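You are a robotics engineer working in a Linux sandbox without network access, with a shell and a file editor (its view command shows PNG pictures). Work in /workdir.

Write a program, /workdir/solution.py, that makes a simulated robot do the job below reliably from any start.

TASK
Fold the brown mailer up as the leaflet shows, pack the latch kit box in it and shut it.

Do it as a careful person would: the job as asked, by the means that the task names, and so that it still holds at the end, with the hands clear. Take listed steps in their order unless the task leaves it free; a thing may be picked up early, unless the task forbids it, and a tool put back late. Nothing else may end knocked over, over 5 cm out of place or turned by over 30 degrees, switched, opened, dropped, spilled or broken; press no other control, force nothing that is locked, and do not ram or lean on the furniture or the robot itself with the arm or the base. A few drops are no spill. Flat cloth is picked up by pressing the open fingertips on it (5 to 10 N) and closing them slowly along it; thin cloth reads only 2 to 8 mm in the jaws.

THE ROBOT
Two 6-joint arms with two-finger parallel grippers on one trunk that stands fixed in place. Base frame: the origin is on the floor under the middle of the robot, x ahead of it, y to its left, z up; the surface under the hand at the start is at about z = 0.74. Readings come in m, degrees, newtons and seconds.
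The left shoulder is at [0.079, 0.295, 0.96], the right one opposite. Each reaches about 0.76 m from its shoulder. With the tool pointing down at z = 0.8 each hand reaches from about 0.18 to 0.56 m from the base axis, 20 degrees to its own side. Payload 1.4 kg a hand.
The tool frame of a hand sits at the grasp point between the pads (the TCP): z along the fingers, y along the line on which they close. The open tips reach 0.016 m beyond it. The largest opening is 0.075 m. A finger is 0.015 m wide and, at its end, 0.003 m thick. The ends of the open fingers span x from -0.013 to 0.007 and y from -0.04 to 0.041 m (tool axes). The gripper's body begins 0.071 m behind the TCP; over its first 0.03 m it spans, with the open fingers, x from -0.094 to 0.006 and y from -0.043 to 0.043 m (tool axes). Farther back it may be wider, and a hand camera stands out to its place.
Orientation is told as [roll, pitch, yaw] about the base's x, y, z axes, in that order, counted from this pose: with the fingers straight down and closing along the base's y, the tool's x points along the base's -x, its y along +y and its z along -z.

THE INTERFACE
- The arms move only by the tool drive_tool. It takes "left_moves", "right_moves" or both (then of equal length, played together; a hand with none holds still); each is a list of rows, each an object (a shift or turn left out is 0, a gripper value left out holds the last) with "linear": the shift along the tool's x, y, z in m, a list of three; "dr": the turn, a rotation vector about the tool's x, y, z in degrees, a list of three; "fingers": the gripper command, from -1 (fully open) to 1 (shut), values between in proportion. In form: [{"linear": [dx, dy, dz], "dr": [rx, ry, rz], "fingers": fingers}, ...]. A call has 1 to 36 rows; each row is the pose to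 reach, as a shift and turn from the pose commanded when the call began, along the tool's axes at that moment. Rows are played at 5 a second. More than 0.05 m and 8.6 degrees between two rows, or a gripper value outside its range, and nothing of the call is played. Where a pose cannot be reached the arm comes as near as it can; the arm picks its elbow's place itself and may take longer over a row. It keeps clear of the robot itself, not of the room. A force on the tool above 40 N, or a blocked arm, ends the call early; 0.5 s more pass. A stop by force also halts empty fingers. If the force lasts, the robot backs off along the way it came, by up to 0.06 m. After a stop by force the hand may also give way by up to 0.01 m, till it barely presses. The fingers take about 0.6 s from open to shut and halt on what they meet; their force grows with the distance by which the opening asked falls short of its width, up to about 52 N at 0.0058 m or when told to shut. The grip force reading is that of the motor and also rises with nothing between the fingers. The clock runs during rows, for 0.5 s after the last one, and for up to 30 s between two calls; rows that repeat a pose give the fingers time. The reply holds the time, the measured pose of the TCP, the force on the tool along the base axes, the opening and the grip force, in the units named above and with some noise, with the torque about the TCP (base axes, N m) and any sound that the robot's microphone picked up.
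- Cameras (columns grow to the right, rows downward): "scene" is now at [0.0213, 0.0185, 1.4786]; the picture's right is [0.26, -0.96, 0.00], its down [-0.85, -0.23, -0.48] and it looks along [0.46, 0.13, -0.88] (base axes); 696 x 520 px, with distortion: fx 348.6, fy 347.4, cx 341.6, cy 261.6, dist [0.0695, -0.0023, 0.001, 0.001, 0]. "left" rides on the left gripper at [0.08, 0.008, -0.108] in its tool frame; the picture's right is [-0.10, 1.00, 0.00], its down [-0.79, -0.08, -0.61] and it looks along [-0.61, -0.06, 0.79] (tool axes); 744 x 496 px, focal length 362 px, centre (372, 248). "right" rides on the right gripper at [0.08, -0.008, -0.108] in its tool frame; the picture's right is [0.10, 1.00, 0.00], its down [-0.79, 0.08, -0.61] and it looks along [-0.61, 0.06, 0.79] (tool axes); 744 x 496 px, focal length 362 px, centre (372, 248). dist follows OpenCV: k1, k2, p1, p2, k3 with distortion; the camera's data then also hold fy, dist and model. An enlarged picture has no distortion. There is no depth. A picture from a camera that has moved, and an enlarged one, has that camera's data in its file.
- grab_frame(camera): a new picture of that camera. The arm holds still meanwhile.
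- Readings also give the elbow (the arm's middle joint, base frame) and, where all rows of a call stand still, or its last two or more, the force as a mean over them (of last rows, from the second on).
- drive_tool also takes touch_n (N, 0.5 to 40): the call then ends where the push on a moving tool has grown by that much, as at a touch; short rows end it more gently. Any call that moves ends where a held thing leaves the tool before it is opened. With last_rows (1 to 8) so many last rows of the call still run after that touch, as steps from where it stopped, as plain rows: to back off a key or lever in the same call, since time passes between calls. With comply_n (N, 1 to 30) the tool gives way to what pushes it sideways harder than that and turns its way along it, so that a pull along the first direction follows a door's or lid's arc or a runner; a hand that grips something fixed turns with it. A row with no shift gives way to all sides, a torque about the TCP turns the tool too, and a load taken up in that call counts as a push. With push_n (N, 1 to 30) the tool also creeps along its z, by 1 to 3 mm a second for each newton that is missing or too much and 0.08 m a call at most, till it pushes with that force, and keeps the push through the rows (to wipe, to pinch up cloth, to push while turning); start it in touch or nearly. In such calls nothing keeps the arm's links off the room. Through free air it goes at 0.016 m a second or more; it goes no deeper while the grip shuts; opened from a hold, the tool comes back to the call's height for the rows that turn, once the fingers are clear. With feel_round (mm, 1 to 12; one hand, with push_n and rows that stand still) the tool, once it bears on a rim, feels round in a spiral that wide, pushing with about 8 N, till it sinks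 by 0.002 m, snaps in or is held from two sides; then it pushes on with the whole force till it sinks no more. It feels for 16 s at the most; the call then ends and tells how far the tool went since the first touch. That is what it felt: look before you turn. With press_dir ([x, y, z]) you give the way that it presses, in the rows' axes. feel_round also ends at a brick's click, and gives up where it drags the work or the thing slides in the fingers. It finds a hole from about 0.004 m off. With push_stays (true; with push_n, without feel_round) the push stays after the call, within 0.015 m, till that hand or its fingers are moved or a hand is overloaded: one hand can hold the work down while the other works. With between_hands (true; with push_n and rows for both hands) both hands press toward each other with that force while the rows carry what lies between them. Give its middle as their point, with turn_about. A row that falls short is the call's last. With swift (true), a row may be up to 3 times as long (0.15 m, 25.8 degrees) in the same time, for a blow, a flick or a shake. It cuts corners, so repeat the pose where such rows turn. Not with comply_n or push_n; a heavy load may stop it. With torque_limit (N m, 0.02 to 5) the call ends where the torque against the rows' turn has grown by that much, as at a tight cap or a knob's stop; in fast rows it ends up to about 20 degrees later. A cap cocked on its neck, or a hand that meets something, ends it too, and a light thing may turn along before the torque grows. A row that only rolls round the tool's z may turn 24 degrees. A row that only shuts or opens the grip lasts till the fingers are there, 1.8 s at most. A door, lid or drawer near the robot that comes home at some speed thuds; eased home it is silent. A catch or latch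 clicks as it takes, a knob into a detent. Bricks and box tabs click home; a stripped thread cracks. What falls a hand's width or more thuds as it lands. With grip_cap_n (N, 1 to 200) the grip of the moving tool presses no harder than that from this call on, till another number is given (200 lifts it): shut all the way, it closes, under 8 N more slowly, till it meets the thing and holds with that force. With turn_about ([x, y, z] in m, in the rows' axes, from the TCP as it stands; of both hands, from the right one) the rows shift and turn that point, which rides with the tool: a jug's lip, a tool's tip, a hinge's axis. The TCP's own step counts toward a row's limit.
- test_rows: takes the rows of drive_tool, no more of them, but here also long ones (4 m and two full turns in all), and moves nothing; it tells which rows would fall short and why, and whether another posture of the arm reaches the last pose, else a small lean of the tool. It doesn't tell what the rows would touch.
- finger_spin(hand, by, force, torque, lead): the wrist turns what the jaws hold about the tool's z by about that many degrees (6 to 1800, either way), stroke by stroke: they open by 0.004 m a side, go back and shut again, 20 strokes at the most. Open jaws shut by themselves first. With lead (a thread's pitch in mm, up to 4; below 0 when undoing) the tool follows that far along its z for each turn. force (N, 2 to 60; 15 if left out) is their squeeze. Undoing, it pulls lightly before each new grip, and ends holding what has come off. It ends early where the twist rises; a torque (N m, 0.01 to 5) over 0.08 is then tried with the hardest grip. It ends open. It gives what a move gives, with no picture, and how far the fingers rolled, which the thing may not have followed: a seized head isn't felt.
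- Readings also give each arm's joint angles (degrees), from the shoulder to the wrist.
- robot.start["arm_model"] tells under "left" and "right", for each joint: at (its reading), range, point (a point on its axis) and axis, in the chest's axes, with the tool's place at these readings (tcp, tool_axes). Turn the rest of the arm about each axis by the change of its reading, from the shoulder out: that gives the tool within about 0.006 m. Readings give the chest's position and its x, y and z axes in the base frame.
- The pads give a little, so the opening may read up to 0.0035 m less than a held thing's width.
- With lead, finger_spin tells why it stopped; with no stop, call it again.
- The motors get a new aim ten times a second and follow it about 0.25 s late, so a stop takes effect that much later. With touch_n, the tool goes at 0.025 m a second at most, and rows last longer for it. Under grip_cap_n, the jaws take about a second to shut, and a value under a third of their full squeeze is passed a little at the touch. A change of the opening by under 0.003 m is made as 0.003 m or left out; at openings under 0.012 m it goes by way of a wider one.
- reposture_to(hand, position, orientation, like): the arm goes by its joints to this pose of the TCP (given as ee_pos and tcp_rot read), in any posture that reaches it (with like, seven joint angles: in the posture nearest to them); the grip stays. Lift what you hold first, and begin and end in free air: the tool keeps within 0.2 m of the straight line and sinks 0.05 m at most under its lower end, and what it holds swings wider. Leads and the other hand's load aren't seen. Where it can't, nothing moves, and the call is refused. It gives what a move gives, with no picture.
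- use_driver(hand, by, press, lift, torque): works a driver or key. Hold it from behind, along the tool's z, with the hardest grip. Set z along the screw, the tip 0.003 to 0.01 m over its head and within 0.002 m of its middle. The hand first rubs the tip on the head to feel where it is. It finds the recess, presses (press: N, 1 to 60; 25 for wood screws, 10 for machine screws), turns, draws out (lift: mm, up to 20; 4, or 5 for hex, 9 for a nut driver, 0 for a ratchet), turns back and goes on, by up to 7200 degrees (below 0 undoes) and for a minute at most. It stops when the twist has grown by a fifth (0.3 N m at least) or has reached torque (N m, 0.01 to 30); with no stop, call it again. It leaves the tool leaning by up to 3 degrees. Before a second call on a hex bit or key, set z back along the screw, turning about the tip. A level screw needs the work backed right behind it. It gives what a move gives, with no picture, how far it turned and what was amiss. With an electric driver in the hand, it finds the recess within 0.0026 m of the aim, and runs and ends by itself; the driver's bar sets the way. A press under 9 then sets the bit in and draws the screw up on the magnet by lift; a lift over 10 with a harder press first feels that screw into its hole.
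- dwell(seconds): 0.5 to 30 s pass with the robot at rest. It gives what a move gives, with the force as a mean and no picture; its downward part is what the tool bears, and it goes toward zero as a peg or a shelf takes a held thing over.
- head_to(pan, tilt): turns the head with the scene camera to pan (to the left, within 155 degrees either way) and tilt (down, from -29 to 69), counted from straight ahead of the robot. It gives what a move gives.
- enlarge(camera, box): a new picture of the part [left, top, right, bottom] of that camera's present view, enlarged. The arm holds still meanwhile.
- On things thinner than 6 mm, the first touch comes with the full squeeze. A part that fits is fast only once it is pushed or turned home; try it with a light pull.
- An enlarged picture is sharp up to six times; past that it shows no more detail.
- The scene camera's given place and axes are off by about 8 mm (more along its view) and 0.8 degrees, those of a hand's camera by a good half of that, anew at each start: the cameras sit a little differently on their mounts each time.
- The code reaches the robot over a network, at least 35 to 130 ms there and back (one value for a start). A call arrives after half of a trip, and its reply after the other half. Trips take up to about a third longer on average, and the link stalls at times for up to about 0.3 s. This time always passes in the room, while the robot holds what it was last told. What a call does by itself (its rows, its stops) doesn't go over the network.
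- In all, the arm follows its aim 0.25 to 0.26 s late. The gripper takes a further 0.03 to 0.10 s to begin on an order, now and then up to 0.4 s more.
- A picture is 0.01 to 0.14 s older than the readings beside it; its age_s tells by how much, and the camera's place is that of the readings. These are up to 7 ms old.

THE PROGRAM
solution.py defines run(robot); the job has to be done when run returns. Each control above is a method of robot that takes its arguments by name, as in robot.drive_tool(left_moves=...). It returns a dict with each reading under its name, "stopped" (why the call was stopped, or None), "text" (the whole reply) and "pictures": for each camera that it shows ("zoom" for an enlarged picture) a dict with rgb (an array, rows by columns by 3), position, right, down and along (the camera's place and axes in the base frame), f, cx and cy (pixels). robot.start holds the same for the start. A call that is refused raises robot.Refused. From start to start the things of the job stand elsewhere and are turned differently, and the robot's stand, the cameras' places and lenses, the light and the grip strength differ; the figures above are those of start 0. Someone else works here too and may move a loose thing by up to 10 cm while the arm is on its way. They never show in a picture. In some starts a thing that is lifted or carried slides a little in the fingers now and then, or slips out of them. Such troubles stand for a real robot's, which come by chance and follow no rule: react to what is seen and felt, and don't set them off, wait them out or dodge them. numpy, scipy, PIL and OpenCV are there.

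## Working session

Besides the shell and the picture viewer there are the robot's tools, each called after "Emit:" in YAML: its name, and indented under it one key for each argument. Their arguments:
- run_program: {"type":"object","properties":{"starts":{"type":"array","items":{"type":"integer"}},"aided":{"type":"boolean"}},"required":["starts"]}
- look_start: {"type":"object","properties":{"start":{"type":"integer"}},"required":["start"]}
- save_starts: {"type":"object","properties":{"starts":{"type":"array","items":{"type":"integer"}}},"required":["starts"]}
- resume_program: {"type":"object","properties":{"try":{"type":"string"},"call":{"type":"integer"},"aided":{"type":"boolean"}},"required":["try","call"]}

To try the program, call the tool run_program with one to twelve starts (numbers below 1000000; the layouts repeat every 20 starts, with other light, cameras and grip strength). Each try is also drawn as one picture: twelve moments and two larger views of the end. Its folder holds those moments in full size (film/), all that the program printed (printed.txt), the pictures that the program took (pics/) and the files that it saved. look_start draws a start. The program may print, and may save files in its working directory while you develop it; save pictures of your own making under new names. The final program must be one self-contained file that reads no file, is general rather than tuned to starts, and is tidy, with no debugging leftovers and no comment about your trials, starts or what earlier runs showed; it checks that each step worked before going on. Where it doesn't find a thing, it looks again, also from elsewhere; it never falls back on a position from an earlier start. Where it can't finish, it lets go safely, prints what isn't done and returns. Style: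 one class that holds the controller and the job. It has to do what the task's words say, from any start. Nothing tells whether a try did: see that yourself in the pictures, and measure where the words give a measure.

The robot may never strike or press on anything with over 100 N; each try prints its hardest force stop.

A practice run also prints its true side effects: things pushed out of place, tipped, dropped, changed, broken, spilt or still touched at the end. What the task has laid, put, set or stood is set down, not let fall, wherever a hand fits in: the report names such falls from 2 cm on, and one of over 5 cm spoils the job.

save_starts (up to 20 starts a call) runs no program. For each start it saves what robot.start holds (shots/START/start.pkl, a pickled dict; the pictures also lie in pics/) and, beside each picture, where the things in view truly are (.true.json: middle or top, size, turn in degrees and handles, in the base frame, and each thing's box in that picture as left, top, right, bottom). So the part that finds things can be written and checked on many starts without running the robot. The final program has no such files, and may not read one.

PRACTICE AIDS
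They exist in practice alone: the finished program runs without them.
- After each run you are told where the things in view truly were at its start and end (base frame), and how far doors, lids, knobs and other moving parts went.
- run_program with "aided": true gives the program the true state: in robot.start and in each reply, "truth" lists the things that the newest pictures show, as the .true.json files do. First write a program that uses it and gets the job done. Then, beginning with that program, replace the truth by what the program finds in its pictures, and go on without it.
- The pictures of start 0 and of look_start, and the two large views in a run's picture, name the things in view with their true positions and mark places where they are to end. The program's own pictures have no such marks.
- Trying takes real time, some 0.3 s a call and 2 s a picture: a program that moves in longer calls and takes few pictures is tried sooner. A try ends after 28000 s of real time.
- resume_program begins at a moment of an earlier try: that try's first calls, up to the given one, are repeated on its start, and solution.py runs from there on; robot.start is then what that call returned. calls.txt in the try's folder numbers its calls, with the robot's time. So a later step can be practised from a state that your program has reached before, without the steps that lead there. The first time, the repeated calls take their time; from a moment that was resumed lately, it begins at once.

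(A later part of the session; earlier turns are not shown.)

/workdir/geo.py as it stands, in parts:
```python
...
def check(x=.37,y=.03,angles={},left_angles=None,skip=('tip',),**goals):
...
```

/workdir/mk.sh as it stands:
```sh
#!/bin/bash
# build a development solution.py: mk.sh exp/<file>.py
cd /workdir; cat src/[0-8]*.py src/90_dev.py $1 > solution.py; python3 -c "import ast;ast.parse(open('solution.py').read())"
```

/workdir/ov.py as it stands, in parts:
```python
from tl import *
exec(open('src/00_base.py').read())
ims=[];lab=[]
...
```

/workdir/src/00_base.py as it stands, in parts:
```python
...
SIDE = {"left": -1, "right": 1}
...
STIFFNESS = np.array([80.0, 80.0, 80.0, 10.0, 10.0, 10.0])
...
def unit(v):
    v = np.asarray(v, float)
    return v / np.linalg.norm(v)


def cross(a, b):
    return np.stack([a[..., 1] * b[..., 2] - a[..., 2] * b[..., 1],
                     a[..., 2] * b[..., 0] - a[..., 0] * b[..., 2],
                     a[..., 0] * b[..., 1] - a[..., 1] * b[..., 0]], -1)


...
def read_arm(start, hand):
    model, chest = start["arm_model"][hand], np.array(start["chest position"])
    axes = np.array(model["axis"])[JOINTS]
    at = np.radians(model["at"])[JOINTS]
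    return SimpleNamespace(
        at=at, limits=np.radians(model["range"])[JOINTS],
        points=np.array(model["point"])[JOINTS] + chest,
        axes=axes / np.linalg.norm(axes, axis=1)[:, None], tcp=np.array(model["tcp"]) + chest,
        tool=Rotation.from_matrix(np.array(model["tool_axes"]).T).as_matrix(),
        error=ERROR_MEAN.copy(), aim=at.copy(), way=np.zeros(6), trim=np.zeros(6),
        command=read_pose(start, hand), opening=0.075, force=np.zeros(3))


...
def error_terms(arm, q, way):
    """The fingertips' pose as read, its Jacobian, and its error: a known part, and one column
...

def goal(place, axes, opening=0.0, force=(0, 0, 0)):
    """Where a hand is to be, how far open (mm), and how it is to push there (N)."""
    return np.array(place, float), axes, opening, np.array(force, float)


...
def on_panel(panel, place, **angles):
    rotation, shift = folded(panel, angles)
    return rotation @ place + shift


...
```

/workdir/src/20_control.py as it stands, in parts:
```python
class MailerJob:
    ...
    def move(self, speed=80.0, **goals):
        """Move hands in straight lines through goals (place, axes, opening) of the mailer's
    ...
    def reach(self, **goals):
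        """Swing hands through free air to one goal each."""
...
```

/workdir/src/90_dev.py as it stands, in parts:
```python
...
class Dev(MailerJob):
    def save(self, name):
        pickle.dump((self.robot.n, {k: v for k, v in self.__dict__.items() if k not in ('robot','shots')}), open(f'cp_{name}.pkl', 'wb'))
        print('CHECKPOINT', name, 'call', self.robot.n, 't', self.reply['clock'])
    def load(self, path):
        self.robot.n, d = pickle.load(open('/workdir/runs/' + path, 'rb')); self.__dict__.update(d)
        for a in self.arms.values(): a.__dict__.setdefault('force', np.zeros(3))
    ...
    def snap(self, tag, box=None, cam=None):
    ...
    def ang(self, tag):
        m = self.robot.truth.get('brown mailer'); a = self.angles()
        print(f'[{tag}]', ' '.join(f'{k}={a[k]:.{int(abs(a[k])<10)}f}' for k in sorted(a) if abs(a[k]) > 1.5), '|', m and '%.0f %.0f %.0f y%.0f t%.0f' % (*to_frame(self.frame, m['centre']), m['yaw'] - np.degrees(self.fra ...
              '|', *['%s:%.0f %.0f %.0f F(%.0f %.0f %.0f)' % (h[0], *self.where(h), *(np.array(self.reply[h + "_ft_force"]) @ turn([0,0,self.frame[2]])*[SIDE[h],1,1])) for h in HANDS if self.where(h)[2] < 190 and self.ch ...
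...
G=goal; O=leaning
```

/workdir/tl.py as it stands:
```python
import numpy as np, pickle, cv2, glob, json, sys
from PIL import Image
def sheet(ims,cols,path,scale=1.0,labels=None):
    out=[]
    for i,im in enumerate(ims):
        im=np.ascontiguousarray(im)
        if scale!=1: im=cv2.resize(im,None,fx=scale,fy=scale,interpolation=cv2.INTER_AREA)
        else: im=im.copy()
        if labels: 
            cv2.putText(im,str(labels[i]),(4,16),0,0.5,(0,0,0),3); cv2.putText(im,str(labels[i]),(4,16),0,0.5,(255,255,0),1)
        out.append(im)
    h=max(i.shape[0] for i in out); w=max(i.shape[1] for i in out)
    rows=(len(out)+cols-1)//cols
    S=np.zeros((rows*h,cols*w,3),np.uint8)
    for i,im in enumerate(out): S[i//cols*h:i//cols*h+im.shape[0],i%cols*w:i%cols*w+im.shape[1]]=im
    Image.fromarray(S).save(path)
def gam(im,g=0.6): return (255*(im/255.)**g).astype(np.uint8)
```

```bash
cd /workdir; cat src/20_control.py
```

```text
class MailerJob:
    """The controller of the two arms, and the job."""

    def __init__(self, robot):
        self.robot = robot
        self.reply = robot.start
        self.arms = {hand: read_arm(robot.start, hand) for hand in HANDS}
        self.scene = robot.start["pictures"]["scene"]
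        self.scene_error = np.zeros(6)
        self.frame = None

    # ---- Moving ----

    def joints(self, hand):
        rough = np.radians(self.reply[hand + "_joint angles"])[JOINTS]
        return solve_joints(self.arms[hand], *read_pose(self.reply, hand), rough, as_read=True)[0]

    def where(self, hand):
        """Where the fingertips are, in the mailer's frame as that hand counts it."""
        arm = self.arms[hand]
        tip = true_pose(arm, self.joints(hand), arm.way)[0]
        return to_frame(self.frame, tip) * [SIDE[hand], 1, 1]

    def in_base(self, hand, target):
        """A goal in the base frame. For the left hand, goals are mirrored: u runs to the left."""
        place, axes, opening, force = target
        mirror = np.array([SIDE[hand], 1, 1])
        basis = turn([0, 0, self.frame[2]]) * mirror
        return (to_base(self.frame, place * mirror), basis @ axes * [1, SIDE[hand], 1],
                opening / 1000, basis @ force)

    def play(self, plans, **options):
        """Play rows of (joint aims, opening, force). Each joint is led by its lag and by what
        the force bends it. Tells whether all rows were played."""
        count = max(len(plan) for plan in plans.values())
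        size = int(np.ceil(count / np.ceil(count / 36)))
        for first in range(0, count, size):
            moves = {}
            for hand, plan in plans.items():
                arm, rows = self.arms[hand], []
                origin, axes = arm.command
                for k in range(first, min(first + size, count)):
                    q, arm.opening, arm.force = plan[min(k, len(plan) - 1)]
                    arm.way = np.clip(arm.way + (q - arm.aim) / 0.002, -1, 1)
                    arm.aim = q
                    lead = LAG * arm.way + arm.trim
                    if arm.force.any():
                        lead = lead + arm.force @ error_terms(arm, q, 0.0)[2][:3] / STIFFNESS
                    arm.command = chain(arm, q + lead)[:2]
                    rows.append({"linear": (axes.T @ (arm.command[0] - origin)).tolist(),
                                 "dr": np.degrees(turn_vector(axes.T @ arm.command[1])).tolist(),
                                 "fingers": float(np.clip(1 - arm.opening / 0.0375, -1, 1))})
                moves[hand + "_moves"] = rows
            self.reply = self.robot.drive_tool(**moves, **options)
            if self.reply["stopped"] or "out of reach" in self.reply["text"]:
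                for hand in plans:
                    arm = self.arms[hand]
                    arm.aim, arm.command = self.joints(hand), read_pose(self.reply, hand)
                    arm.way, arm.trim, arm.force = np.zeros(6), np.zeros(6), np.zeros(3)
                return False
        return True

    def move(self, speed=80.0, **goals):
        """Move hands in straight lines through goals (place, axes, opening) of the mailer's
        frame, at `speed` mm a second. Two hands reach their goals in step."""
        options = {key: goals.pop(key) for key in list(goals) if key not in HANDS}
        plans = {hand: [] for hand in goals}
        state = {hand: (*true_pose(self.arms[hand], self.arms[hand].aim, 0.0)[:2],
                        self.arms[hand].opening, self.arms[hand].force) for hand in goals}
        for k in range(max(len(way) for way in goals.values())):
            ends, count = {}, 1
            for hand, way in goals.items():
                ends[hand] = self.in_base(hand, way[min(k, len(way) - 1)])
                gap = np.linalg.norm(ends[hand][0] - state[hand][0]) * 1000
                angle = np.linalg.norm(turn_vector(ends[hand][1] @ state[hand][1].T))
                count = max(count, gap / (speed * ROW_TIME), np.degrees(angle) / 6,
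                            abs(ends[hand][2] - state[hand][2]) / 0.02,
                            np.linalg.norm(ends[hand][3] - state[hand][3]) / 2)
            count = int(np.ceil(count - 0.01))
            for hand, plan in plans.items():
                arm, (p0, r0, o0, f0), (p1, r1, o1, f1) = self.arms[hand], state[hand], ends[hand]
                spin = turn_vector(r1 @ r0.T)
                for share in np.arange(1, count + 1) / count:
                    q, miss = solve_joints(arm, p0 + share * (p1 - p0), turn(share * spin) @ r0,
                                           plan[-1][0] if plan else arm.aim, arm.way * 0)
                    if miss > 0.02:
                        raise Unfinished(f"the {hand} arm does not reach its place")
                    plan.append((q, o0 + share * (o1 - o0), f0 + share * (f1 - f0)))
            state = ends
        return self.play(plans, **options)

    def swing(self, **goals):
        """Move arms by their joints to (joint aims, opening in mm)."""
        count = 1
        for hand, (q, _) in goals.items():
            arm = self.arms[hand]
            poses = [chain(arm, arm.aim + (q - arm.aim) * k / 10)[:2] for k in range(11)]
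            for (p0, r0), (p1, r1) in zip(poses, poses[1:]):
                count = max(count, 10 * np.linalg.norm(p1 - p0) / 0.036,
                            10 * np.degrees(np.linalg.norm(turn_vector(r1 @ r0.T))) / 6.5)
        count = int(np.ceil(count))
        return self.play({hand: [(self.arms[hand].aim + (q - self.arms[hand].aim) * k / count,
                                  opening / 1000, np.zeros(3)) for k in range(1, count + 1)]
                          for hand, (q, opening) in goals.items()})

    def reach(self, **goals):
        """Swing hands through free air to one goal each."""
        postures = {}
        for hand, target in goals.items():
            arm = self.arms[hand]
            q, miss = solve_joints(arm, *self.in_base(hand, target)[:2], arm.at)
            if miss > 0.02:
                raise Unfinished(f"the {hand} arm does not reach its place")
            postures[hand] = (q, target[2])
        return self.swing(**postures)

    def park(self, *hands, opening=0.0):
        """Take hands to their own sides, out of the scene camera's view of the work."""
        goals = {}
        for hand in hands:
            arm = self.arms[hand]
            tip = np.array([0.24, -0.44 * SIDE[hand], 0.95])
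            goals[hand] = (solve_joints(arm, tip, TOOL_DOWN, arm.at)[0], opening)
        self.swing(**goals)

    # ---- Looking ----

    def look(self, points, margin=12):
        """An enlarged, corrected picture of the scene round some points of the base frame."""
        pixels = project(moved(self.scene, self.scene_error), points)
        low, high = pixels.min(0) - margin, pixels.max(0) + margin
        size = np.array([4, 3]) * max(29, *((high - low) / [4, 3]))
        size = np.minimum(size, [692, 519])
        corner = np.clip((low + high - size) / 2, 0, [696, 520] - size)
        box = [int(v) for v in (*corner, *(corner + size))]
        picture = self.robot.enlarge(camera="scene", box=box)["pictures"]["zoom"]
        return moved(picture, self.scene_error)

    def find_blank(self):
        """Find the flat blank, and correct the scene camera by its known shape."""
        for pan, tilt in (None, None), (10, 60), (35, 55), (-20, 55):
            if pan is not None:
                self.reply = self.robot.head_to(pan=pan, tilt=tilt)
            self.scene = self.robot.grab_frame(camera="scene")["pictures"]["scene"]
            self.scene_error = np.zeros(6)
            frame, _ = search_blank(self.scene)
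            picture = self.look(to_base(frame, lifted(BLANK, 0)))
            fit = fit_blank(picture, frame, [0.008] * 3 + [0.012] * 3 + [0.05, 0.05, 0.2],
                            (24, 16, 8, 4, 3))
            if fit and fit.share > 0.7 and fit.count > 200:
                self.frame, self.scene_error = fit.frame, fit.camera
                return
        raise Unfinished("the flat mailer was not found")

    def view_postures(self, hand):
        """Varied postures in which a hand's camera sees the blank."""
        arm, postures = self.arms[hand], []
        centre = to_base(self.frame, (25 * SIDE[hand], 35, 0))
        outward = unit((centre - arm.points[0]) * [1, 1, 0])
        for roll, lean, side in ((-75, 20, 0), (-40, 35, -25), (0, 10, 0), (0, 40, 0),
                                 (40, 30, 25), (75, 20, 0), (100, 35, -15)):
            for extra in range(0, 45, 5):
                along = (turn(outward * np.radians(side * SIDE[hand]))
                         @ (outward * np.tan(np.radians(lean + extra)) - [0, 0, 1]))
                tool = tool_axes(along, -outward) @ turn([0, 0, np.radians(roll * SIDE[hand])])
                sight = tool @ unit([-0.38, 0, 0.92])
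                tip = centre - 0.31 * sight - tool @ ([0.08, 0, -0.108] - TIP)
                q, miss = solve_joints(arm, tip, tool, arm.at)
                if miss < 0.001 and tip[2] > TABLE + 0.07 and tip[0] > 0.2:
                    postures.append(q)
                    break
        return postures

    def calibrate(self, hand):
        """Learn an arm's errors from its camera's views of the flat blank."""
        arm, views = self.arms[hand], []
        for q in self.view_postures(hand):
            self.swing(**{hand: (q, 75.0)})
            self.reply = self.robot.dwell(seconds=0.5)
            picture = self.robot.grab_frame(camera=hand)["pictures"][hand]
            fit = fit_blank(picture, self.frame, [0.03] * 3 + [0.1] * 3 + [1e-6] * 3,
                            (40, 30, 20, 12, 6, 3, 3), gripper_mask(hand))
            views.append((picture, fit, self.joints(hand), arm.way.copy()))
        tcp, tool = chain(arm, views[0][2])[:2]
        seen = find_fingertips([view[0] for view in views], tool)
        views = [view for view in views if view[1] and view[1].share > 0.75]
        if seen is None or len(views) < 4:
            return False
        seen, equations = tool.T @ (seen - tcp), []
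        for picture, fit, q, way in views:
            tip, tool, _, known, columns = error_terms(arm, q, way)
            lever = tip + tool @ (seen - TIP) - picture["position"]
            found = picture["position"] + fit.camera[:3] + turn(fit.camera[3:]) @ lever
            carry = np.eye(6)
            carry[:3, 3:] = -cross(np.eye(3), lever)
            doubt = (0.25 * carry @ np.linalg.inv(fit.information) @ carry.T
                     + np.diag([0.0004] * 3 + [0.0015] * 3) ** 2)
            equations.append((np.hstack([columns, np.vstack([np.zeros((3, 3)), tool])]),
                              np.r_[found - tip, fit.camera[3:]] - known, np.linalg.inv(doubt)))
        trust = np.ones(len(equations))
        for _ in range(5):
            normal, right = np.diag(ERROR_SPREAD ** -2.0), ERROR_MEAN / ERROR_SPREAD ** 2
            for share, (a, b, weight) in zip(trust, equations):
                normal, right = normal + share * a.T @ weight @ a, right + share * a.T @ weight @ b
            error = np.linalg.solve(normal, right)
            trust = [1 / (1 + (a @ error - b) @ weight @ (a @ error - b) / 20)
                     for a, b, weight in equations]
        misses = [np.linalg.norm((a @ error - b)[:3]) for a, b, _ in equations]
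        self.note("calibration", hand, np.round(np.array(misses) * 1000, 1), np.round(seen * 1000, 1))
        arm.error = error
        return np.median(misses) < 0.002
```

```bash
cd /workdir; cat src/05_kit.py src/30_prepare.py src/40_fold.py src/90_dev.py; cat exp/prep.py exp/e1.py exp/e3.py; cat show.py; cat geo.py
```

```text
def kit_corners(frame):
    return to_base(frame, [(u * KIT[0] / 2, v * KIT[1] / 2, w * KIT[2])
                           for u in (-1, 1) for v in (-1, 1) for w in (0, 1)])


def fit_kit(picture, near=(0.42, -0.15)):
    """The frame of the blue patch whose outline is that of the kit box, or None."""
    rgb = cv2.GaussianBlur(picture["rgb"].astype(np.float32), (0, 0), 0.8)
    tint = (rgb[..., 2] - rgb[..., 0]) / (rgb.sum(2) + 30)
    blue = (tint > np.percentile(tint, 70) + 0.08).astype(np.uint8)
    scale = picture["f"] / 750
    blue = cv2.morphologyEx(blue, cv2.MORPH_CLOSE, np.ones((int(16 * scale) | 1,) * 2, np.uint8))
    bearings = np.radians(np.arange(0, 360, 10))
    bearings = np.array([np.cos(bearings), np.sin(bearings)])
    best = (2.5 * scale, None)
    for outline in cv2.findContours(blue, cv2.RETR_EXTERNAL, cv2.CHAIN_APPROX_SIMPLE)[0]:
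        if not 2000 < cv2.contourArea(cv2.convexHull(outline)) / scale ** 2 < 20000:
            continue
        extent = (outline[:, 0] @ bearings).max(0)
        for yaw in np.radians([0, 45, 90, 135]):
            fit = least_squares(
                lambda x: (project(picture, kit_corners(x)) @ bearings).max(0) - extent - 0.5,
                [*near, yaw], x_scale=[0.01, 0.01, 0.2], max_nfev=25)
            best = min(best, (np.sqrt(np.mean(fit.fun ** 2)), fit.x), key=lambda b: b[0])
    return best[1]


    # ---- Making room ----

    def find_kit(self):
        """The kit box's frame, from a wide picture and a close one."""
        area = [(x, y, TABLE) for x in (0.2, 0.75) for y in (-0.5, 0.4)]
        frame = fit_kit(self.look(np.array(area)))
        if frame is not None:
            frame = fit_kit(self.look(kit_corners(frame), 25), frame[:2])
        if frame is not None:
            frame[2] = (frame[2] + 4.1) % np.pi - 4.1
        return frame

    def over_kit(self, frame, height, opening):
        """The right hand's goal above a kit box at `frame`, its jaws across the short side."""
        place = to_frame(self.frame, to_base(frame, (0, 0, height)))
        axes = leaning(0, 0, np.degrees(frame[2] - self.frame[2]))
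        return goal(place + axes[:, 0] * 7, axes, opening)

    def clear_kit(self):
        kit, spot = self.find_kit(), np.array([0.55, -0.23, -2.1])
        self.reach(right=self.over_kit(kit, 100, 75))
        self.move(right=[self.over_kit(kit, 8, 75)])
        self.move(right=[self.over_kit(kit, 8, 0)], grip_cap_n=30)
        self.move(right=[self.over_kit(kit, 40, 0), self.over_kit(spot, 40, 0),
                         self.over_kit(spot, 14, 0)])
        self.move(20, right=[self.over_kit(spot, 8, 0)])
        self.move(right=[self.over_kit(spot, 8, 75), self.over_kit(spot, 100, 75)], grip_cap_n=200)

    def drag(self, target):
        """Slide the flat blank toward a frame under two fingertips, which slip a little."""
        start, self.frame = self.frame, target
        axes = leaning(180, 25, 0)

        def spot(hand, share, w, press=0.0, pull=0.0):
            ends = [to_frame(target, to_base(start + k * (target - start), (135 * SIDE[hand], 20, w)))
                    * [SIDE[hand], 1, 1] for k in (share, share + 0.1)]
            return goal(ends[0], axes, 0, pull * unit(ends[1] - ends[0]) - [0, 0, press])

        self.move(150, **{hand: [spot(hand, 0, 12)] for hand in HANDS})
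        self.move(30, **{hand: [spot(hand, 0, 3), spot(hand, 0, 3, 6)] for hand in HANDS})
        self.move(60, **{hand: [spot(hand, k, 3, 6, 2.5) for k in (0.1, 0.4, 0.8, 1.15)]
                         + [spot(hand, 1.15, 3), spot(hand, 1.15, 60)] for hand in HANDS})

    def square_up(self):
        target = np.array([0.36, 0.03, -np.pi / 2])
        self.reach(**{hand: goal((135, 20, 90), leaning(180, 25, 0)) for hand in HANDS})
        for _ in range(6):
            off = self.frame - target
            self.note("off", off * [1000, 1000, 57.3])
            if abs(off[0]) < 0.006 and abs(off[1]) < 0.015 and abs(off[2]) < 0.045:
                break
            self.drag(target)
            picture = self.look(to_base(target, lifted(BLANK, 0)), 30)
            fit = fit_blank(picture, search_blank(picture)[0], [1e-6] * 6 + [0.05, 0.05, 0.2],
                            (24, 16, 8, 4, 3))
            self.frame = fit.frame

    # ---- Folding ----

    def hold(self, hand, u, v, force):
        """Pin the card to the table with shut fingers."""
        axes = leaning(180, 45, 0)
        self.move(150, **{hand: [goal((u + 30, v, 90), axes), goal((u, v, 12), axes)]})
        self.move(30, **{hand: [goal((u, v, 3.5), axes), goal((u, v, 3.5), axes, 0, (0, 0, -force))]})
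        self.held = (u, v)

    def release(self, hand):
        axes, (u, v) = leaning(180, 45, 0), self.held
        self.move(40, **{hand: [goal((u, v, 3.5), axes), goal((u, v, 15), axes)]})
        self.move(150, **{hand: [goal((u + 40, v, 100), axes)]})

    def prise(self, hand, crease, end, v, angle):
        """Raise the end of a flat flap by the friction of one pad, so that it keeps a gap."""
        def at(a, push):
            outward = np.array([np.cos(np.radians(a)), 0, np.sin(np.radians(a))])
            return pad([crease, v, 1] + (end - crease) * outward, leaning(180, 10 - a / 2, -90), 40,
                       -push * outward + min(a / 15, 1.3) * cross(outward, np.array([0.0, 1, 0])))

        axes = leaning(180, 10, -90)
        self.move(150, **{hand: [pad((end + 14, v, 40), axes, 40), pad((end + 7, v, 8), axes, 40)]})
        self.move(20, **{hand: [pad((end + 7, v, 1), axes, 40, (0, 0, -2)),
                                pad((end, v, 1), axes, 40, (0, 0, -2)),
                                pad((end, v, 1), axes, 40, (-5, 0, -2))]
                         + [at(angle * k, 5) for k in (0.25, 0.5, 0.75, 1)]})
        self.reply = self.robot.dwell(seconds=4)
        self.note("prised")
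        self.move(20, **{hand: [at(angle * k, 5 * k) for k in (0.75, 0.5, 0.25)]
                         + [pad((end + 14, v, 8), axes, 40)]})
        self.note("gap")

    def wedge(self, hand, axes, end, v):
        """Slip the lower finger in under a prised flap. It leaves the table at once, where it
        would jam."""
        self.move(**{hand: [pad((end + 16, v, 16), axes, 40), pad((end + 7, v, 7), axes, 40)]})
        self.move(15, **{hand: [pad((end + 6, v, 2), axes, 40, (0, 0, -1))]})
        self.note("touch")
        self.move(15, **{hand: [pad((end - 7, v, 2.5), axes, 40), pad((end - 8, v, 8), axes, 40, (0, 0, 1))]})
        self.note("under")
        self.move(40, **{hand: [pad((end - 16, v, 22), axes, 40, (0, 0, 1))]})
        self.note("wedged")

    def sweep(self, hand, path, angles, push, limit=2.0):
        """Push a panel round its crease. `path` gives the hand's goal and the panel's axes at
        an angle; the push is adapted to how far the soft wrist stays behind."""
        extra = np.zeros(3)
        for first, last in zip(angles, angles[1:]):
            goals = []
            for angle in np.linspace(first, last, 3)[1:]:
                target, axes = path(angle)
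                goals.append(goal(*target[:3], axes @ (extra + [0, 0, push])))
            self.move(50, **{hand: goals})
            extra = np.clip(extra + 0.1 * axes.T @ (target[0] - self.where(hand)), -limit, limit)
            self.note(f"{last} {axes.T @ (target[0] - self.where(hand))}")

    def raise_front(self, hand, other):
        def at(angle):
            u, swing, dip, opening = (np.interp(angle, (0, 15, 30, 45, 70, 90), values) for values in (
                (99, 86, 78, 75, 75, 75), (-17, -6, 18, 38, 43, 42), (25, 33, 32, 21, 7, -5), (40, 40, 40, 40, 50, 70)))
            axes = folded("front", {"front": min(angle, 90)})[0] @ leaning(180 - swing, 90 - dip, 270 - swing)
            return (pad(on_panel("front", (u, -111, max(0, 5 - angle / 3)), front=angle), axes, opening),
                    folded("front", {"front": angle})[0])

        self.reach(**{other: goal((60, 30, 100), leaning(180, 45, 0)),
                      hand: pad((170, -90, 80), leaning(180, 10, -90), 40)})
        self.hold(other, 25, 32, 17)
        self.prise(hand, 90, 144, -92, 22)
        self.wedge(hand, at(0)[0][1], 144, -100)
        self.move(30, **{hand: [goal(*at(0)[0][:3], (-1, 0, 1.5))]})
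        self.note("in")
        self.sweep(hand, at, [0, 15, 30, 45, 60, 75, 85, 95, 105, 115, 125, 135, 135], 4)
        self.reply = self.robot.dwell(seconds=15)
        self.note("!over")
        self.move(60, **{hand: [at(b)[0] for b in range(120, 69, -10)]})
        place, axes, opening, _ = at(70)[0]
        self.move(**{hand: [goal(place + [30, 0, 60], axes, opening)]})
        self.note("!front")

    def note(self, *a):
        print(*a)

import pickle, os, time, glob
from PIL import Image
np.set_printoptions(precision=1, suppress=True, linewidth=200)
SHORT={'front wall':'F','back wall':'B','lid':'lid','tuck flap':'tuck','left front ear':'eLF','right front ear':'eRF','left back ear':'eLB','right back ear':'eRB','left outer wall':'oL','right outer wall':'oR','left wall top':'tL','right wall top':'tR','left inner wall':'iL','right inner wall':'iR','left lid wing':'wL','right lid wing':'wR'}
class Halt(Exception): pass
class Counting:
    def __init__(s, robot, n=0): s.r, s.n, s.start, s.Refused, s.truth = robot, n, robot.start, robot.Refused, {}
    def __getattr__(s, k):
        f = getattr(s.r, k)
        def g(**kw):
            s.n += 1
            r = f(**kw)
            for t in r.get('truth', []) or []: s.truth[t['name']] = t
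            if r.get('stopped'): print('   STOPPED call', s.n, r['stopped'][:90], [l for l in r['text'].split('\n') if 'stop' in l and 'stopped in' not in l]); s.stops = s.__dict__.get('stops', 0) + 1
            for key in r:
                if any(w in key for w in ('sound', 'short', 'heard', 'micro', 'clear', 'reach')): print('   call', s.n, key, ':', str(r[key])[:200])
            return r
        return g
class Dev(MailerJob):
    def save(self, name):
        pickle.dump((self.robot.n, {k: v for k, v in self.__dict__.items() if k not in ('robot','shots')}), open(f'cp_{name}.pkl', 'wb'))
        print('CHECKPOINT', name, 'call', self.robot.n, 't', self.reply['clock'])
    def load(self, path):
        self.robot.n, d = pickle.load(open('/workdir/runs/' + path, 'rb')); self.__dict__.update(d)
        for a in self.arms.values(): a.__dict__.setdefault('force', np.zeros(3))
    def note(self, tag, *a):
        if self.robot.__dict__.get('stops') and not self.__dict__.get('lenient'): self.snap('stop ' + tag); raise Halt
        if a: print(tag, *a)
        elif tag[0] == '!': self.snap(tag[1:])
        else: self.ang(tag)
    def changed(self, h):
        L = self.__dict__.setdefault('_last', {}); p = np.r_[self.where(h), self.reply[h + '_ft_force']]
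        if h in L and np.abs(L[h] - p).max() < 3: return False
        L[h] = p; return True
    def angles(self):
        return {SHORT.get(n[13:], n[13:]): t['now'] for n, t in self.robot.truth.items() if 'now' in t}
    def snap(self, tag, box=None, cam=None):
        self.robot.truth = {}
        if cam: pic = self.robot.grab_frame(camera=cam)['pictures'][cam]
        else:
            box = box or ((-230, 230), (-125, 200), (0, 120))
            pic = self.look(to_base(self.frame, [(u, v, w) for u in box[0] for v in box[1] for w in box[2]]), 0)
        self.__dict__.setdefault('shots', []).append((tag, pic, self.frame.copy(), dict(self.robot.truth), {h: (self.joints(h), self.arms[h].opening) for h in HANDS}))
        pickle.dump(self.shots, open('shots.pkl', 'wb'))
        self.ang(tag)
        return pic
    def ang(self, tag):
        m = self.robot.truth.get('brown mailer'); a = self.angles()
        print(f'[{tag}]', ' '.join(f'{k}={a[k]:.{int(abs(a[k])<10)}f}' for k in sorted(a) if abs(a[k]) > 1.5), '|', m and '%.0f %.0f %.0f y%.0f t%.0f' % (*to_frame(self.frame, m['centre']), m['yaw'] - np.degrees(self.frame[2]), m['tilt']),
              '|', *['%s:%.0f %.0f %.0f F(%.0f %.0f %.0f)' % (h[0], *self.where(h), *(np.array(self.reply[h + "_ft_force"]) @ turn([0,0,self.frame[2]])*[SIDE[h],1,1])) for h in HANDS if self.where(h)[2] < 190 and self.changed(h)])
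def run(robot):
    if 'scene' in robot.start.get('pictures', {}) and 'arm_model' in robot.start: job = Dev(Counting(robot))
    else: job = Dev.__new__(Dev); job.robot = Counting(robot)
    try: experiment(job)
    except Halt: pass
G=goal; O=leaning
def experiment(j):
    j.park(*HANDS, opening=75)
    j.find_blank()
    for h in HANDS:
        j.calibrate(h); j.park(h)
    j.clear_kit(); j.square_up()
    j.park(*HANDS, opening=75)
    j.find_blank(); print(j.frame*[1000,1000,57.3])
    for h in HANDS:
        j.calibrate(h); j.park(h)
    j.save('sq')
    j.snap('flat')
def experiment(j):
    j.load('022_start0/cp_sq.pkl')
    j.raise_front('right','left')
    j.save('front')
def experiment(j):
    j.load('022_start0/cp_sq.pkl'); hand,other='right','left'
    def at(a,F,lean,t0,k,up=3.2):
        R=turn([np.radians(t0-k*a),0,0])@O(180,lean,0); P=folded('front',{'front':a})[0]
        return pad(on_panel('front',(65,-121.8,1),front=a),R,50,P@[0,F,min(a/13,1)*up],-1)
    j.reach(left=goal((70, 30, 100), leaning(180, 45, 0)), right=pad((65,-130,60),at(0,0,30,10,0)[1],50,facing=-1))
    j.hold(other, 35, 30, 20)
    for F,lean,t0,k in ((8,30,10,.5),(8,15,5,1),(11,30,5,.5)):
        R=at(0,0,lean,t0,k)[1]; P=lambda v,w,f=(0,0,0): pad((65,v,w),R,50,f,-1)
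        j.move(right=[P(-130,40),P(-129,8)])
        j.move(20,right=[P(-128,1,(0,0,-2)),P(-121.8,1,(0,0,-2)),P(-121.8,1,(0,F,-2))]); j.ang('push'); print(j.where(hand)+R[:,1]*25)
        for A in ((4,8),(12,16),(20,24)):
            j.move(20,right=[at(a,F,lean,t0,k) for a in A]); j.ang(str(A[-1]))
        j.move(20,right=[at(24*s,F*s,lean,t0,k) for s in (.75,.5,.25)]+[P(-135,10)]); j.ang('  gap')
        if j.angles()['F']>3: break
    j.save('gap')
from tl import *
import os
if os.path.exists('v/a.png'): os.remove('v/a.png')
run=sorted(glob.glob('runs/*'))[-1] if len(sys.argv)<2 or sys.argv[1]=='-' else 'runs/'+sys.argv[1]
S=pickle.load(open(run+'/shots.pkl','rb'))
if len(sys.argv)>2: S=eval('[S[i] for i in np.r_[%s]]'%sys.argv[2])
n=len(S); cols=2 if n<=4 else 3 if n<=9 else 4
sheet([gam(s[1]['rgb'],.75) for s in S],cols,'v/a.png',{2:.9,3:.7,4:.55}[cols],[s[0] for s in S]); print(run,n)
"""offline geometry helpers: rough hand shapes, mailer panels, clearance"""
from tl import *
import glob
exec(''.join(open(f).read() for f in sorted(glob.glob('src/[0-8]*.py'))))
np.set_printoptions(precision=1, suppress=True, linewidth=200)
START=pickle.load(open('shots/12/start.pkl','rb'))
def links(arm,q):
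    R,s=np.eye(3),np.zeros(3); out=[]
    for i in range(6):
        p=R@arm.points[i]+s; R=R@turn(arm.axes[i]*(q[i]-arm.at[i])); s=p-R@arm.points[i]; out.append((R,s))
    return out
from scipy.spatial import ConvexHull
def box(x,y,z): return np.array([(a,b,c) for a in x for b in y for c in z],float)
def cyl(a,b,r,n=10):
    a,b=np.array(a,float),np.array(b,float); d=unit(b-a); e=unit(np.cross(d,[.3,.5,.8])); f=np.cross(d,e)
    return np.array([p+r*(e*np.cos(t)+f*np.sin(t)) for p in (a,b) for t in np.arange(n)*2*np.pi/n])
def shapes(hand,op):
    """(name, link index, convex vertices in tool mm at j5=90,j6=0)"""
    S=[]
    for s in (1,-1):
        h=op/2
        S.append(('tip',5,np.vstack([box((-4,7),(s*h,s*(h+3)),(15,)),box((-15,7),(s*h,s*(h+7)),(-10,))])))
        S.append(('finger',5,np.vstack([box((-15,7),(s*h,s*(h+7)),(-10,)),box((-80,7),(s*h,s*(h+28)),(-62,-71))])))
    cy=8 if hand=='left' else -8
    S+=[('body',5,box((-94,6),(-43,43),(-71,-101))),('motor',5,cyl((-44,0,-101),(-44,0,-140),31)),
        ('stalk',5,cyl((-14,0,-115),(80,cy,-115),7,6)),('camera',5,box((68,98),(cy-13,cy+13),(-102,-130))),
        ('l5',4,box((-80,-12),(-30,30),(-135,-195))),('l4',3,box((-140,-80),(-31,31),(-135,-200))),('l4b',3,np.vstack([box((-110,-80),(-31,31),(-190,)),cyl((-44,-35,-240),(-44,35,-240),35)])),
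        ('fore',2,np.vstack([cyl((-44,-38,-240),(-44,38,-240),35),cyl((0,-32,-296),(0,32,-296),30),cyl((202,-45,-296),(202,45,-296),40)]))]
    return S
ARMS={h:read_arm(START,h) for h in HANDS}
for h,a in ARMS.items():
    a.q0=solve_joints(a,np.array([.4,-.3*SIDE[h],.9]),TOOL_DOWN,a.at,as_read=True)[0]; a.L0=links(a,a.q0); a.tcp0,a.T0=chain(a,a.q0)[:2]
def placed(hand,q,op):
    a=ARMS[hand]; L=links(a,q); out=[]
    for n,i,V in shapes(hand,op):
        W=a.tcp0+V@a.T0.T/1000; (R0,s0),(R,s)=a.L0[i],L[i]
        out.append((n,(W-s0)@R0@R.T+s))
    return out
def draw(im,pic,parts,col):
    for n,W in parts:
        px=project(pic,W); cv2.polylines(im,[cv2.convexHull(np.clip(px,-5e3,5e3).astype(np.int32))],True,col,1,cv2.LINE_AA)
import mujoco
PANELS={'front':[(-90,-59),(-90,-121.8),(90,-121.8),(90,-59)],'back':[(-90,59),(-90,121.9),(90,121.9),(90,59)],
 'lid':[(-82.2,121.9),(-82.2,236.5),(82.2,236.5),(82.2,121.9)],'tuck':[(-77.3,236.5),(-77.3,275),(-60,293.5),(60,293.5),(77.3,275),(77.3,236.5)],
 'front_ear':[(90,-62),(90,-120.3),(119,-118.3),(144,-104.5),(144,-66),(140,-62)],'back_ear':[(90,62),(90,120.3),(119,118.3),(144,104.5),(144,66),(140,62)],
 'outer':[(93.2,-60.6),(156.3,-60.6),(156.3,60.6),(93.2,60.6)],'top':[(156.3,-56.5),(163.1,-56.5),(163.1,56.5),(156.3,56.5)],'inner':[(163.1,-56.5),(223.5,-53.5),(223.5,53.5),(163.1,56.5)],
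 'wing':[(82,124),(91,125.5),(100,131),(109,139),(118,149),(127,160),(135.5,173),(135.5,212),(82.2,230.5)]}
def gjk(A,B):
    """distance of two convex vertex sets (Frank-Wolfe on the difference), 0 if touching"""
    from scipy.optimize import nnls
    S=[A[0]-B[0]]; v=S[0]
    for _ in range(25):
        w=A[(A@v).argmin()]-B[(B@v).argmax()]
        if v@v-v@w<1e-7*1+1e-3*(v@v): break
        S.append(w); M=np.array(S).T
        l=nnls(np.vstack([M,np.ones(len(S))*10]),np.array([0,0,0,10.]))[0]; l/=l.sum(); v=M@l; S=[s for s,x in zip(S,l) if x>1e-9]
        if v@v<1e-8: return 0.
    return float(np.sqrt(v@v))
def nearest(P,Q,cap=.06):
    best=(cap,'-')
    for n,A in P:
        lo,hi=A.min(0),A.max(0)
        for m,B in Q:
            if np.linalg.norm(np.maximum(0,np.maximum(lo-B.max(0),B.min(0)-hi)))<best[0]:
                d=gjk(A,B)
                if d<best[0]: best=(d,n+'/'+m)
    return best
def mailer(frame,left,right):
    out=[]
    for s,ang in ((-1,left),(1,right)):
        for n,o in PANELS.items():
            if s<0 and n in('front','back','lid','tuck'): continue
            R,t=folded(n,ang); V=np.vstack([lifted(o,0),lifted(o,CARD)])@R.T+t
            out.append(('LR'[s>0]+n,to_base(frame,V*[s,1,1])))
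    return out
ROBOT=[('plate',box((-.2,.168),(-.4,.4),(.6,.838)))]+[('foot',cyl((.06,y,.84),(.06,y,1.0),.05)) for y in(.3,-.3)]
def check(x=.37,y=.03,angles={},left_angles=None,skip=('tip',),**goals):
    j=MailerJob.__new__(MailerJob); j.frame=np.array([x,y,-np.pi/2]); P={}; txt=''
    M=mailer(j.frame,{**angles,**(left_angles or {})},angles)
    for h,g in goals.items():
        a=ARMS[h]; q,miss=solve_joints(a,*j.in_base(h,g)[:2],a.at); P[h]=placed(h,q,g[2])
        z=min((W[:,2].min()-TABLE,n) for n,W in P[h] if n not in('tip','finger')); r=nearest(P[h],ROBOT); m=nearest([p for p in P[h] if p[0] not in skip],[p for p in M if p[1][:,2].max()>TABLE+.004])
        txt+=f"{h[0]} {np.degrees(q).round(0).astype(int)}"+(f" MISS{miss*1000:.0f}" if miss>.001 else '')+f" z {z[0]*1000:.0f}:{z[1]} rob {r[0]*1000:.0f}:{r[1]} card {m[0]*1000:.0f}:{m[1]} | "
    if len(P)==2: d=nearest(P['left'],P['right'],.15); txt+=f"hands {d[0]*1000:.0f}:{d[1]}"
    return txt
G=goal;O=leaning
```

View /workdir/start0/pics/000_scene.png

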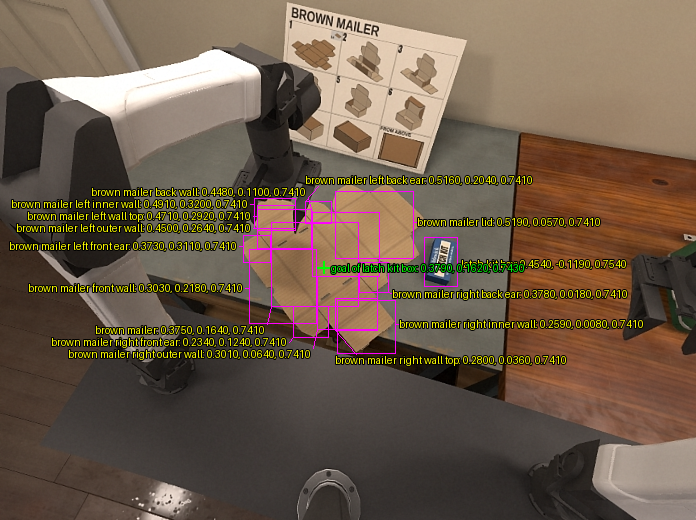

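```bash
cd /workdir; python3 - <<'E'
import re
s=open('src/00_base.py').read()
s=s.replace('''def goal(place, axes, opening=0.0, force=(0, 0, 0)):
    """Where a hand is to be, how far open (mm), and how it is to push there (N)."""
    return np.array(place, float), axes, opening, np.array(force, float)
''','''def goal(place, axes, opening=0.0, force=(0, 0, 0), torque=(0, 0, 0)):
    """Where a hand is to be, how far open (mm), and how it is to push (N) and twist (N m) there."""
    return np.array(place, float), axes, opening, np.array([*force, *torque], float)
''')
s=s.replace("opening=0.075, force=np.zeros(3))","opening=0.075, force=np.zeros(6))")
open('src/00_base.py','w').write(s)
s=open('src/20_control.py').read()
s=s.replace("opening / 1000, basis @ force)","opening / 1000, np.r_[basis @ force[:3], SIDE[hand] * basis @ force[3:]])")
s=s.replace("arm.force @ error_terms(arm, q, 0.0)[2][:3] / STIFFNESS","arm.force @ error_terms(arm, q, 0.0)[2] / STIFFNESS")
s=s.replace("np.zeros(6), np.zeros(6), np.zeros(3)","np.zeros(6), np.zeros(6), np.zeros(6)")
s=s.replace("opening / 1000, np.zeros(3)) for k","opening / 1000, np.zeros(6)) for k")
open('src/20_control.py','w').write(s)
s=open('src/90_dev.py').read()
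s=s.replace("for a in self.arms.values(): a.__dict__.setdefault('force', np.zeros(3))","for a in self.arms.values(): a.force = np.r_[a.__dict__.get('force', []), np.zeros(6)][:6]")
open('src/90_dev.py','w').write(s)
E
cat > o.py <<'E'
from geo import *
def at(a,u,cam=0):
    A=np.array([u,-51,2.8]); B=on_panel('front',(u,-121.8,0),front=a); y=unit(B-A)
    x=np.array([1.,0,0])*(1 if cam==0 else -1); y=y*x[0]; R=np.column_stack([x,y,cross(x,y)])
    return G((A+B)/2-R[:,2],R,70)
for cam in (0,180):
  for u in (30,70):
    for a in (0,15,30,40): print(cam,u,a,check(.36,.03,right=at(a,u,cam)))
E
python3 o.py
cat > exp/k1.py <<'E'
def experiment(j):
    j.load('022_start0/cp_sq.pkl'); u=50
    def at(a,H,op,share=1,w=0):
        A=np.array([u,-51,2.8]); B=on_panel('front',(u,-121.8-(3 if op else 0),0),front=a); y=unit(B-A)
        x=np.array([1.,0,0]); R=np.column_stack([x,y,cross(x,y)]); M=(A+B)/2; F=np.array([0,0,-H])
        return G(M-R[:,2]+[0,0,w],R,op,F,share*cross(A-M,F)/1000+[-.1*min(a/13,1),0,0])
    j.reach(right=at(0,0,75,w=60))
    j.move(right=[at(0,0,75,w=8)]); j.move(20,right=[at(0,0,75),at(0,12,75,.3)]); j.ang('down')
    j.move(right=[at(0,14,0,.7)]*3,grip_cap_n=8); j.ang('squeeze'); print(j.reply['right_opening'],j.reply['right_grasp_force'])
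    for A in ((3,6),(10,14),(18,22),(26,30)):
        j.move(20,right=[at(a,14,0) for a in A]); j.ang(str(A[-1])); print(j.reply['right_opening'])
    j.snap('up',((-100,150),(-125,60),(0,60)))
    j.reply=j.robot.dwell(seconds=3); j.ang('dwell')
    j.move(20,right=[at(15,10,0),at(12,5,75),at(12,0,75,w=50)]); j.ang('gap')
    j.save('gap')
E
./mk.sh exp/k1.py
```

```text
0 30 0 r [ 59  44  96  38  92 -31] z 92:body rob 42:finger/plate card 60:- | 
0 30 15 r [ 55  49  84  52  81 -36] z 93:body rob 60:- card 60:- | 
0 30 30 r [ 50  59  67  69  71 -43] z 85:body rob 60:- card 60:- | 
0 30 40 r [ 47  68  52  84  66 -48] z 78:body rob 60:- card 60:- | 
0 70 0 r [ 56  38 107  33  92 -34] z 91:body rob 42:finger/plate card 60:- | 
0 70 15 r [ 51  43  95  48  81 -39] z 92:body rob 60:- card 60:- | 
0 70 30 r [ 47  52  80  64  72 -46] z 85:body rob 60:- card 60:- | 
0 70 40 r [ 44  60  67  77  67 -51] z 77:body rob 60:- card 60:- | 
180 30 0 r [ 44  34 117  27  83 116] MISS17 z 80:body rob 56:finger/plate card 60:- | 
180 30 15 r [ 41  41 103  46  77 116] MISS13 z 75:body rob 60:- card 60:- | 
180 30 30 r [ 38  49  89  63  72 116] MISS8 z 70:body rob 60:- card 60:- | 
180 30 40 r [ 37  56  80  74  69 116] MISS5 z 67:body rob 60:- card 60:- | 
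180 70 0 r [ 40  29 126  23  84 116] MISS13 z 82:body rob 52:finger/plate card 60:- | 
180 70 15 r [ 37  35 113  41  79 116] MISS10 z 78:body rob 60:- card 60:- | 
180 70 30 r [ 34  44 100  58  74 116] MISS5 z 75:body rob 60:- card 60:- | 
180 70 40 r [ 33  50  90  69  72 116] MISS2 z 72:body rob 60:- card 60:- | 
```

Emit:
resume_program:
  try: "022_start0"
  call: 111
  aided: true

```text
start 0: the program ran to its end; ended at 180 s after 11 calls; force stops 0; side effects: none; picture: runs/034_start0/film.png
truly, at the start (base frame, m): brown mailer middle [0.375, 0.164, 0.741], turned -127.0 degrees; latch kit box middle [0.454, -0.119, 0.754], turned -2.0 degrees; brown mailer inside top [0.379, 0.162, 0.743], turned -127.0 degrees; brown mailer front wall middle [0.303, 0.218, 0.741], turned to 0.0 degrees (shut 90.0, open 0.0); brown mailer left front ear middle [0.373, 0.311, 0.741], turned to -0.0 degrees (shut 90.0, open 0.0); brown mailer left outer wall middle [0.45, 0.264, 0.741], turned to -0.0 degrees (shut 90.0, open 0.0); brown mailer right front ear middle [0.234, 0.124, 0.741], turned to -0.0 degrees (shut 90.0, open 0.0); brown mailer right outer wall middle [0.301, 0.064, 0.741], turned to -0.0 degrees (shut 90.0, open 0.0); brown mailer back wall middle [0.448, 0.11, 0.741], turned to -0.0 degrees (shut 90.0, open 0.0); brown mailer left wall top middle [0.471, 0.292, 0.741], turned to 0.0 degrees (shut 90.0, open 0.0); brown mailer left back ear middle [0.516, 0.204, 0.741], turned to 0.0 degrees (shut 90.0, open 0.0); brown mailer right wall top middle [0.28, 0.036, 0.741], turned to 0.0 degrees (shut 90.0, open 0.0); brown mailer left inner wall middle [0.491, 0.32, 0.741], turned to 0.0 degrees (shut 90.0, open 0.0); brown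 mailer right back ear middle [0.378, 0.018, 0.741], turned to 0.0 degrees (shut 90.0, open 0.0); brown mailer right inner wall middle [0.259, 0.008, 0.741], turned to 0.0 degrees (shut 90.0, open 0.0); brown mailer lid middle [0.519, 0.057, 0.741], turned to -0.0 degrees (shut 90.0, open 0.0)
truly, at the end (base frame, m): brown mailer middle [0.353, 0.026, 0.742], turned -94.0 degrees; latch kit box middle [0.551, -0.234, 0.754], turned 60.0 degrees; brown mailer inside top [0.357, 0.026, 0.743], turned -94.0 degrees; brown mailer front wall middle [0.263, 0.032, 0.744], turned to 4.1 degrees (shut 90.0, open 0.0); brown mailer right front ear middle [0.256, -0.084, 0.744], turned to 0.0 degrees (shut 90.0, open 0.0); brown mailer right outer wall middle [0.344, -0.099, 0.742], turned to 0.1 degrees (shut 90.0, open 0.0); brown mailer right wall top middle [0.342, -0.134, 0.742], turned to 0.3 degrees (shut 90.0, open 0.0); brown mailer left front ear middle [0.273, 0.148, 0.744], turned to 0.0 degrees (shut 90.0, open 0.0); brown mailer right inner wall middle [0.339, -0.168, 0.742], turned to -0.0 degrees (shut 90.0, open 0.0); brown mailer back wall middle [0.444, 0.019, 0.742], turned to -0.0 degrees (shut 90.0, open 0.0); brown mailer right back ear middle [0.434, -0.096, 0.742], turned to 0.1 degrees (shut 90.0, open 0.0); brown mailer left outer wall middle [0.362, 0.151, 0.742], turned to 0.2 degrees (shut 90.0, open 0.0); brown mailer left wall top middle [0.365, 0.185, 0.742], turned to 0.2 degrees (shut 90.0, open 0.0); brown mailer left back ear middle [0.451, 0.135, 0.742], turned to 0.2 degrees (shut 90.0, open 0.0); brown mailer left inner wall middle [0.367, 0.219, 0.742], turned to -0.0 degrees (shut 90.0, open 0.0); brown mailer lid middle [0.532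, 0.013, 0.742], turned to 0.0 degrees (shut 90.0, open 0.0)
truly, parts that move: brown mailer front wall turns from 90 (shut) to 0 (open) degrees: 0 at the start, 0 to 14.6 on the way, 4.1 at the end; brown mailer left front ear turns from 90 (shut) to 0 (open) degrees: -0 at the start, -0 to -0 on the way, 0 at the end; brown mailer left outer wall turns from 90 (shut) to 0 (open) degrees: -0 at the start, -0 to 0.2 on the way, 0.2 at the end; brown mailer right front ear turns from 90 (shut) to 0 (open) degrees: -0 at the start, -0 to -0 on the way, 0 at the end; brown mailer right outer wall turns from 90 (shut) to 0 (open) degrees: -0 at the start, -0 to 0.8 on the way, 0.1 at the end; brown mailer back wall turns from 90 (shut) to 0 (open) degrees: -0 at the start, -0.1 to -0 on the way, -0 at the end; brown mailer left wall top turns from 90 (shut) to 0 (open) degrees: 0 at the start, 0 to 0.4 on the way, 0.2 at the end; brown mailer left back ear turns from 90 (shut) to 0 (open) degrees: 0 at the start, 0 to 0.2 on the way, 0.2 at the end
[down]  | 6 1 1 y-0 t0 | r:54 -89 0 F(-0 -2 12)
[squeeze]  | 6 1 1 y-0 t0 |
0.0707 9.7
[6] F=6.1 | 6 1 1 y-0 t0 |
0.0707
[14] F=15 | 6 1 1 y-0 t0 | r:53 -87 7 F(0 -2 13)
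0.0702
[22] F=4.2 | 6 0 1 y-0 t0 | r:52 -83 10 F(-2 1 13)
0.0559
[30] F=4.2 | 5 -3 2 y-0 t0 | r:50 -78 9 F(1 1 7)
0.0333
[up] F=4.2 | 5 -3 2 y-0 t0 |
[dwell] F=4.2 | 6 -11 2 y-1 t0 | r:49 -76 2 F(0 1 7)
[gap] F=4.1 | 10 -8 2 y-2 t0 | r:50 -92 59 F(-0 1 -1)
CHECKPOINT gap call 122 t 179.8
```

```bash
cd /workdir; cat > exp/k1.py <<'E'
def experiment(j):
    j.load('022_start0/cp_sq.pkl'); u=50
    def at(a,H,op,share=1,w=0):
        A=np.array([u,-51,2.8]); B=on_panel('front',(u,-121.8-(3 if op else 0),0),front=a); y=unit(B-A)
        x=np.array([1.,0,0]); R=np.column_stack([x,y,cross(x,y)]); M=(A+B)/2; F=np.array([0,0,-H])
        return G(M-R[:,2]+[0,0,w],R,op,F,share*cross(A-M,F)/1000+[-.1*min(a/13,1),0,0])
    j.reach(right=at(0,0,75,w=60))
    j.move(right=[at(0,0,75,w=8)]); j.move(20,right=[at(0,0,75),at(0,16,75,.3)]); j.ang('down')
    j.move(right=[at(0,16,0,.7)]*3,grip_cap_n=12); j.ang('squeeze'); print(j.reply['right_opening'],j.reply['right_grasp_force'])
    j.move(80,right=[at(a,16,0) for a in range(6,43,6)]); j.ang('up'); print(j.reply['right_opening'])
    j.snap('up',((-100,150),(-125,60),(0,60)))
    j.reply=j.robot.dwell(seconds=3); j.ang('dwell')
    j.move(40,right=[at(20,10,0),at(17,5,75),at(17,0,75,w=50)]); j.ang('gap')
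    j.save('gap')
E
./mk.sh exp/k1.py
```

```text
(no output)
```

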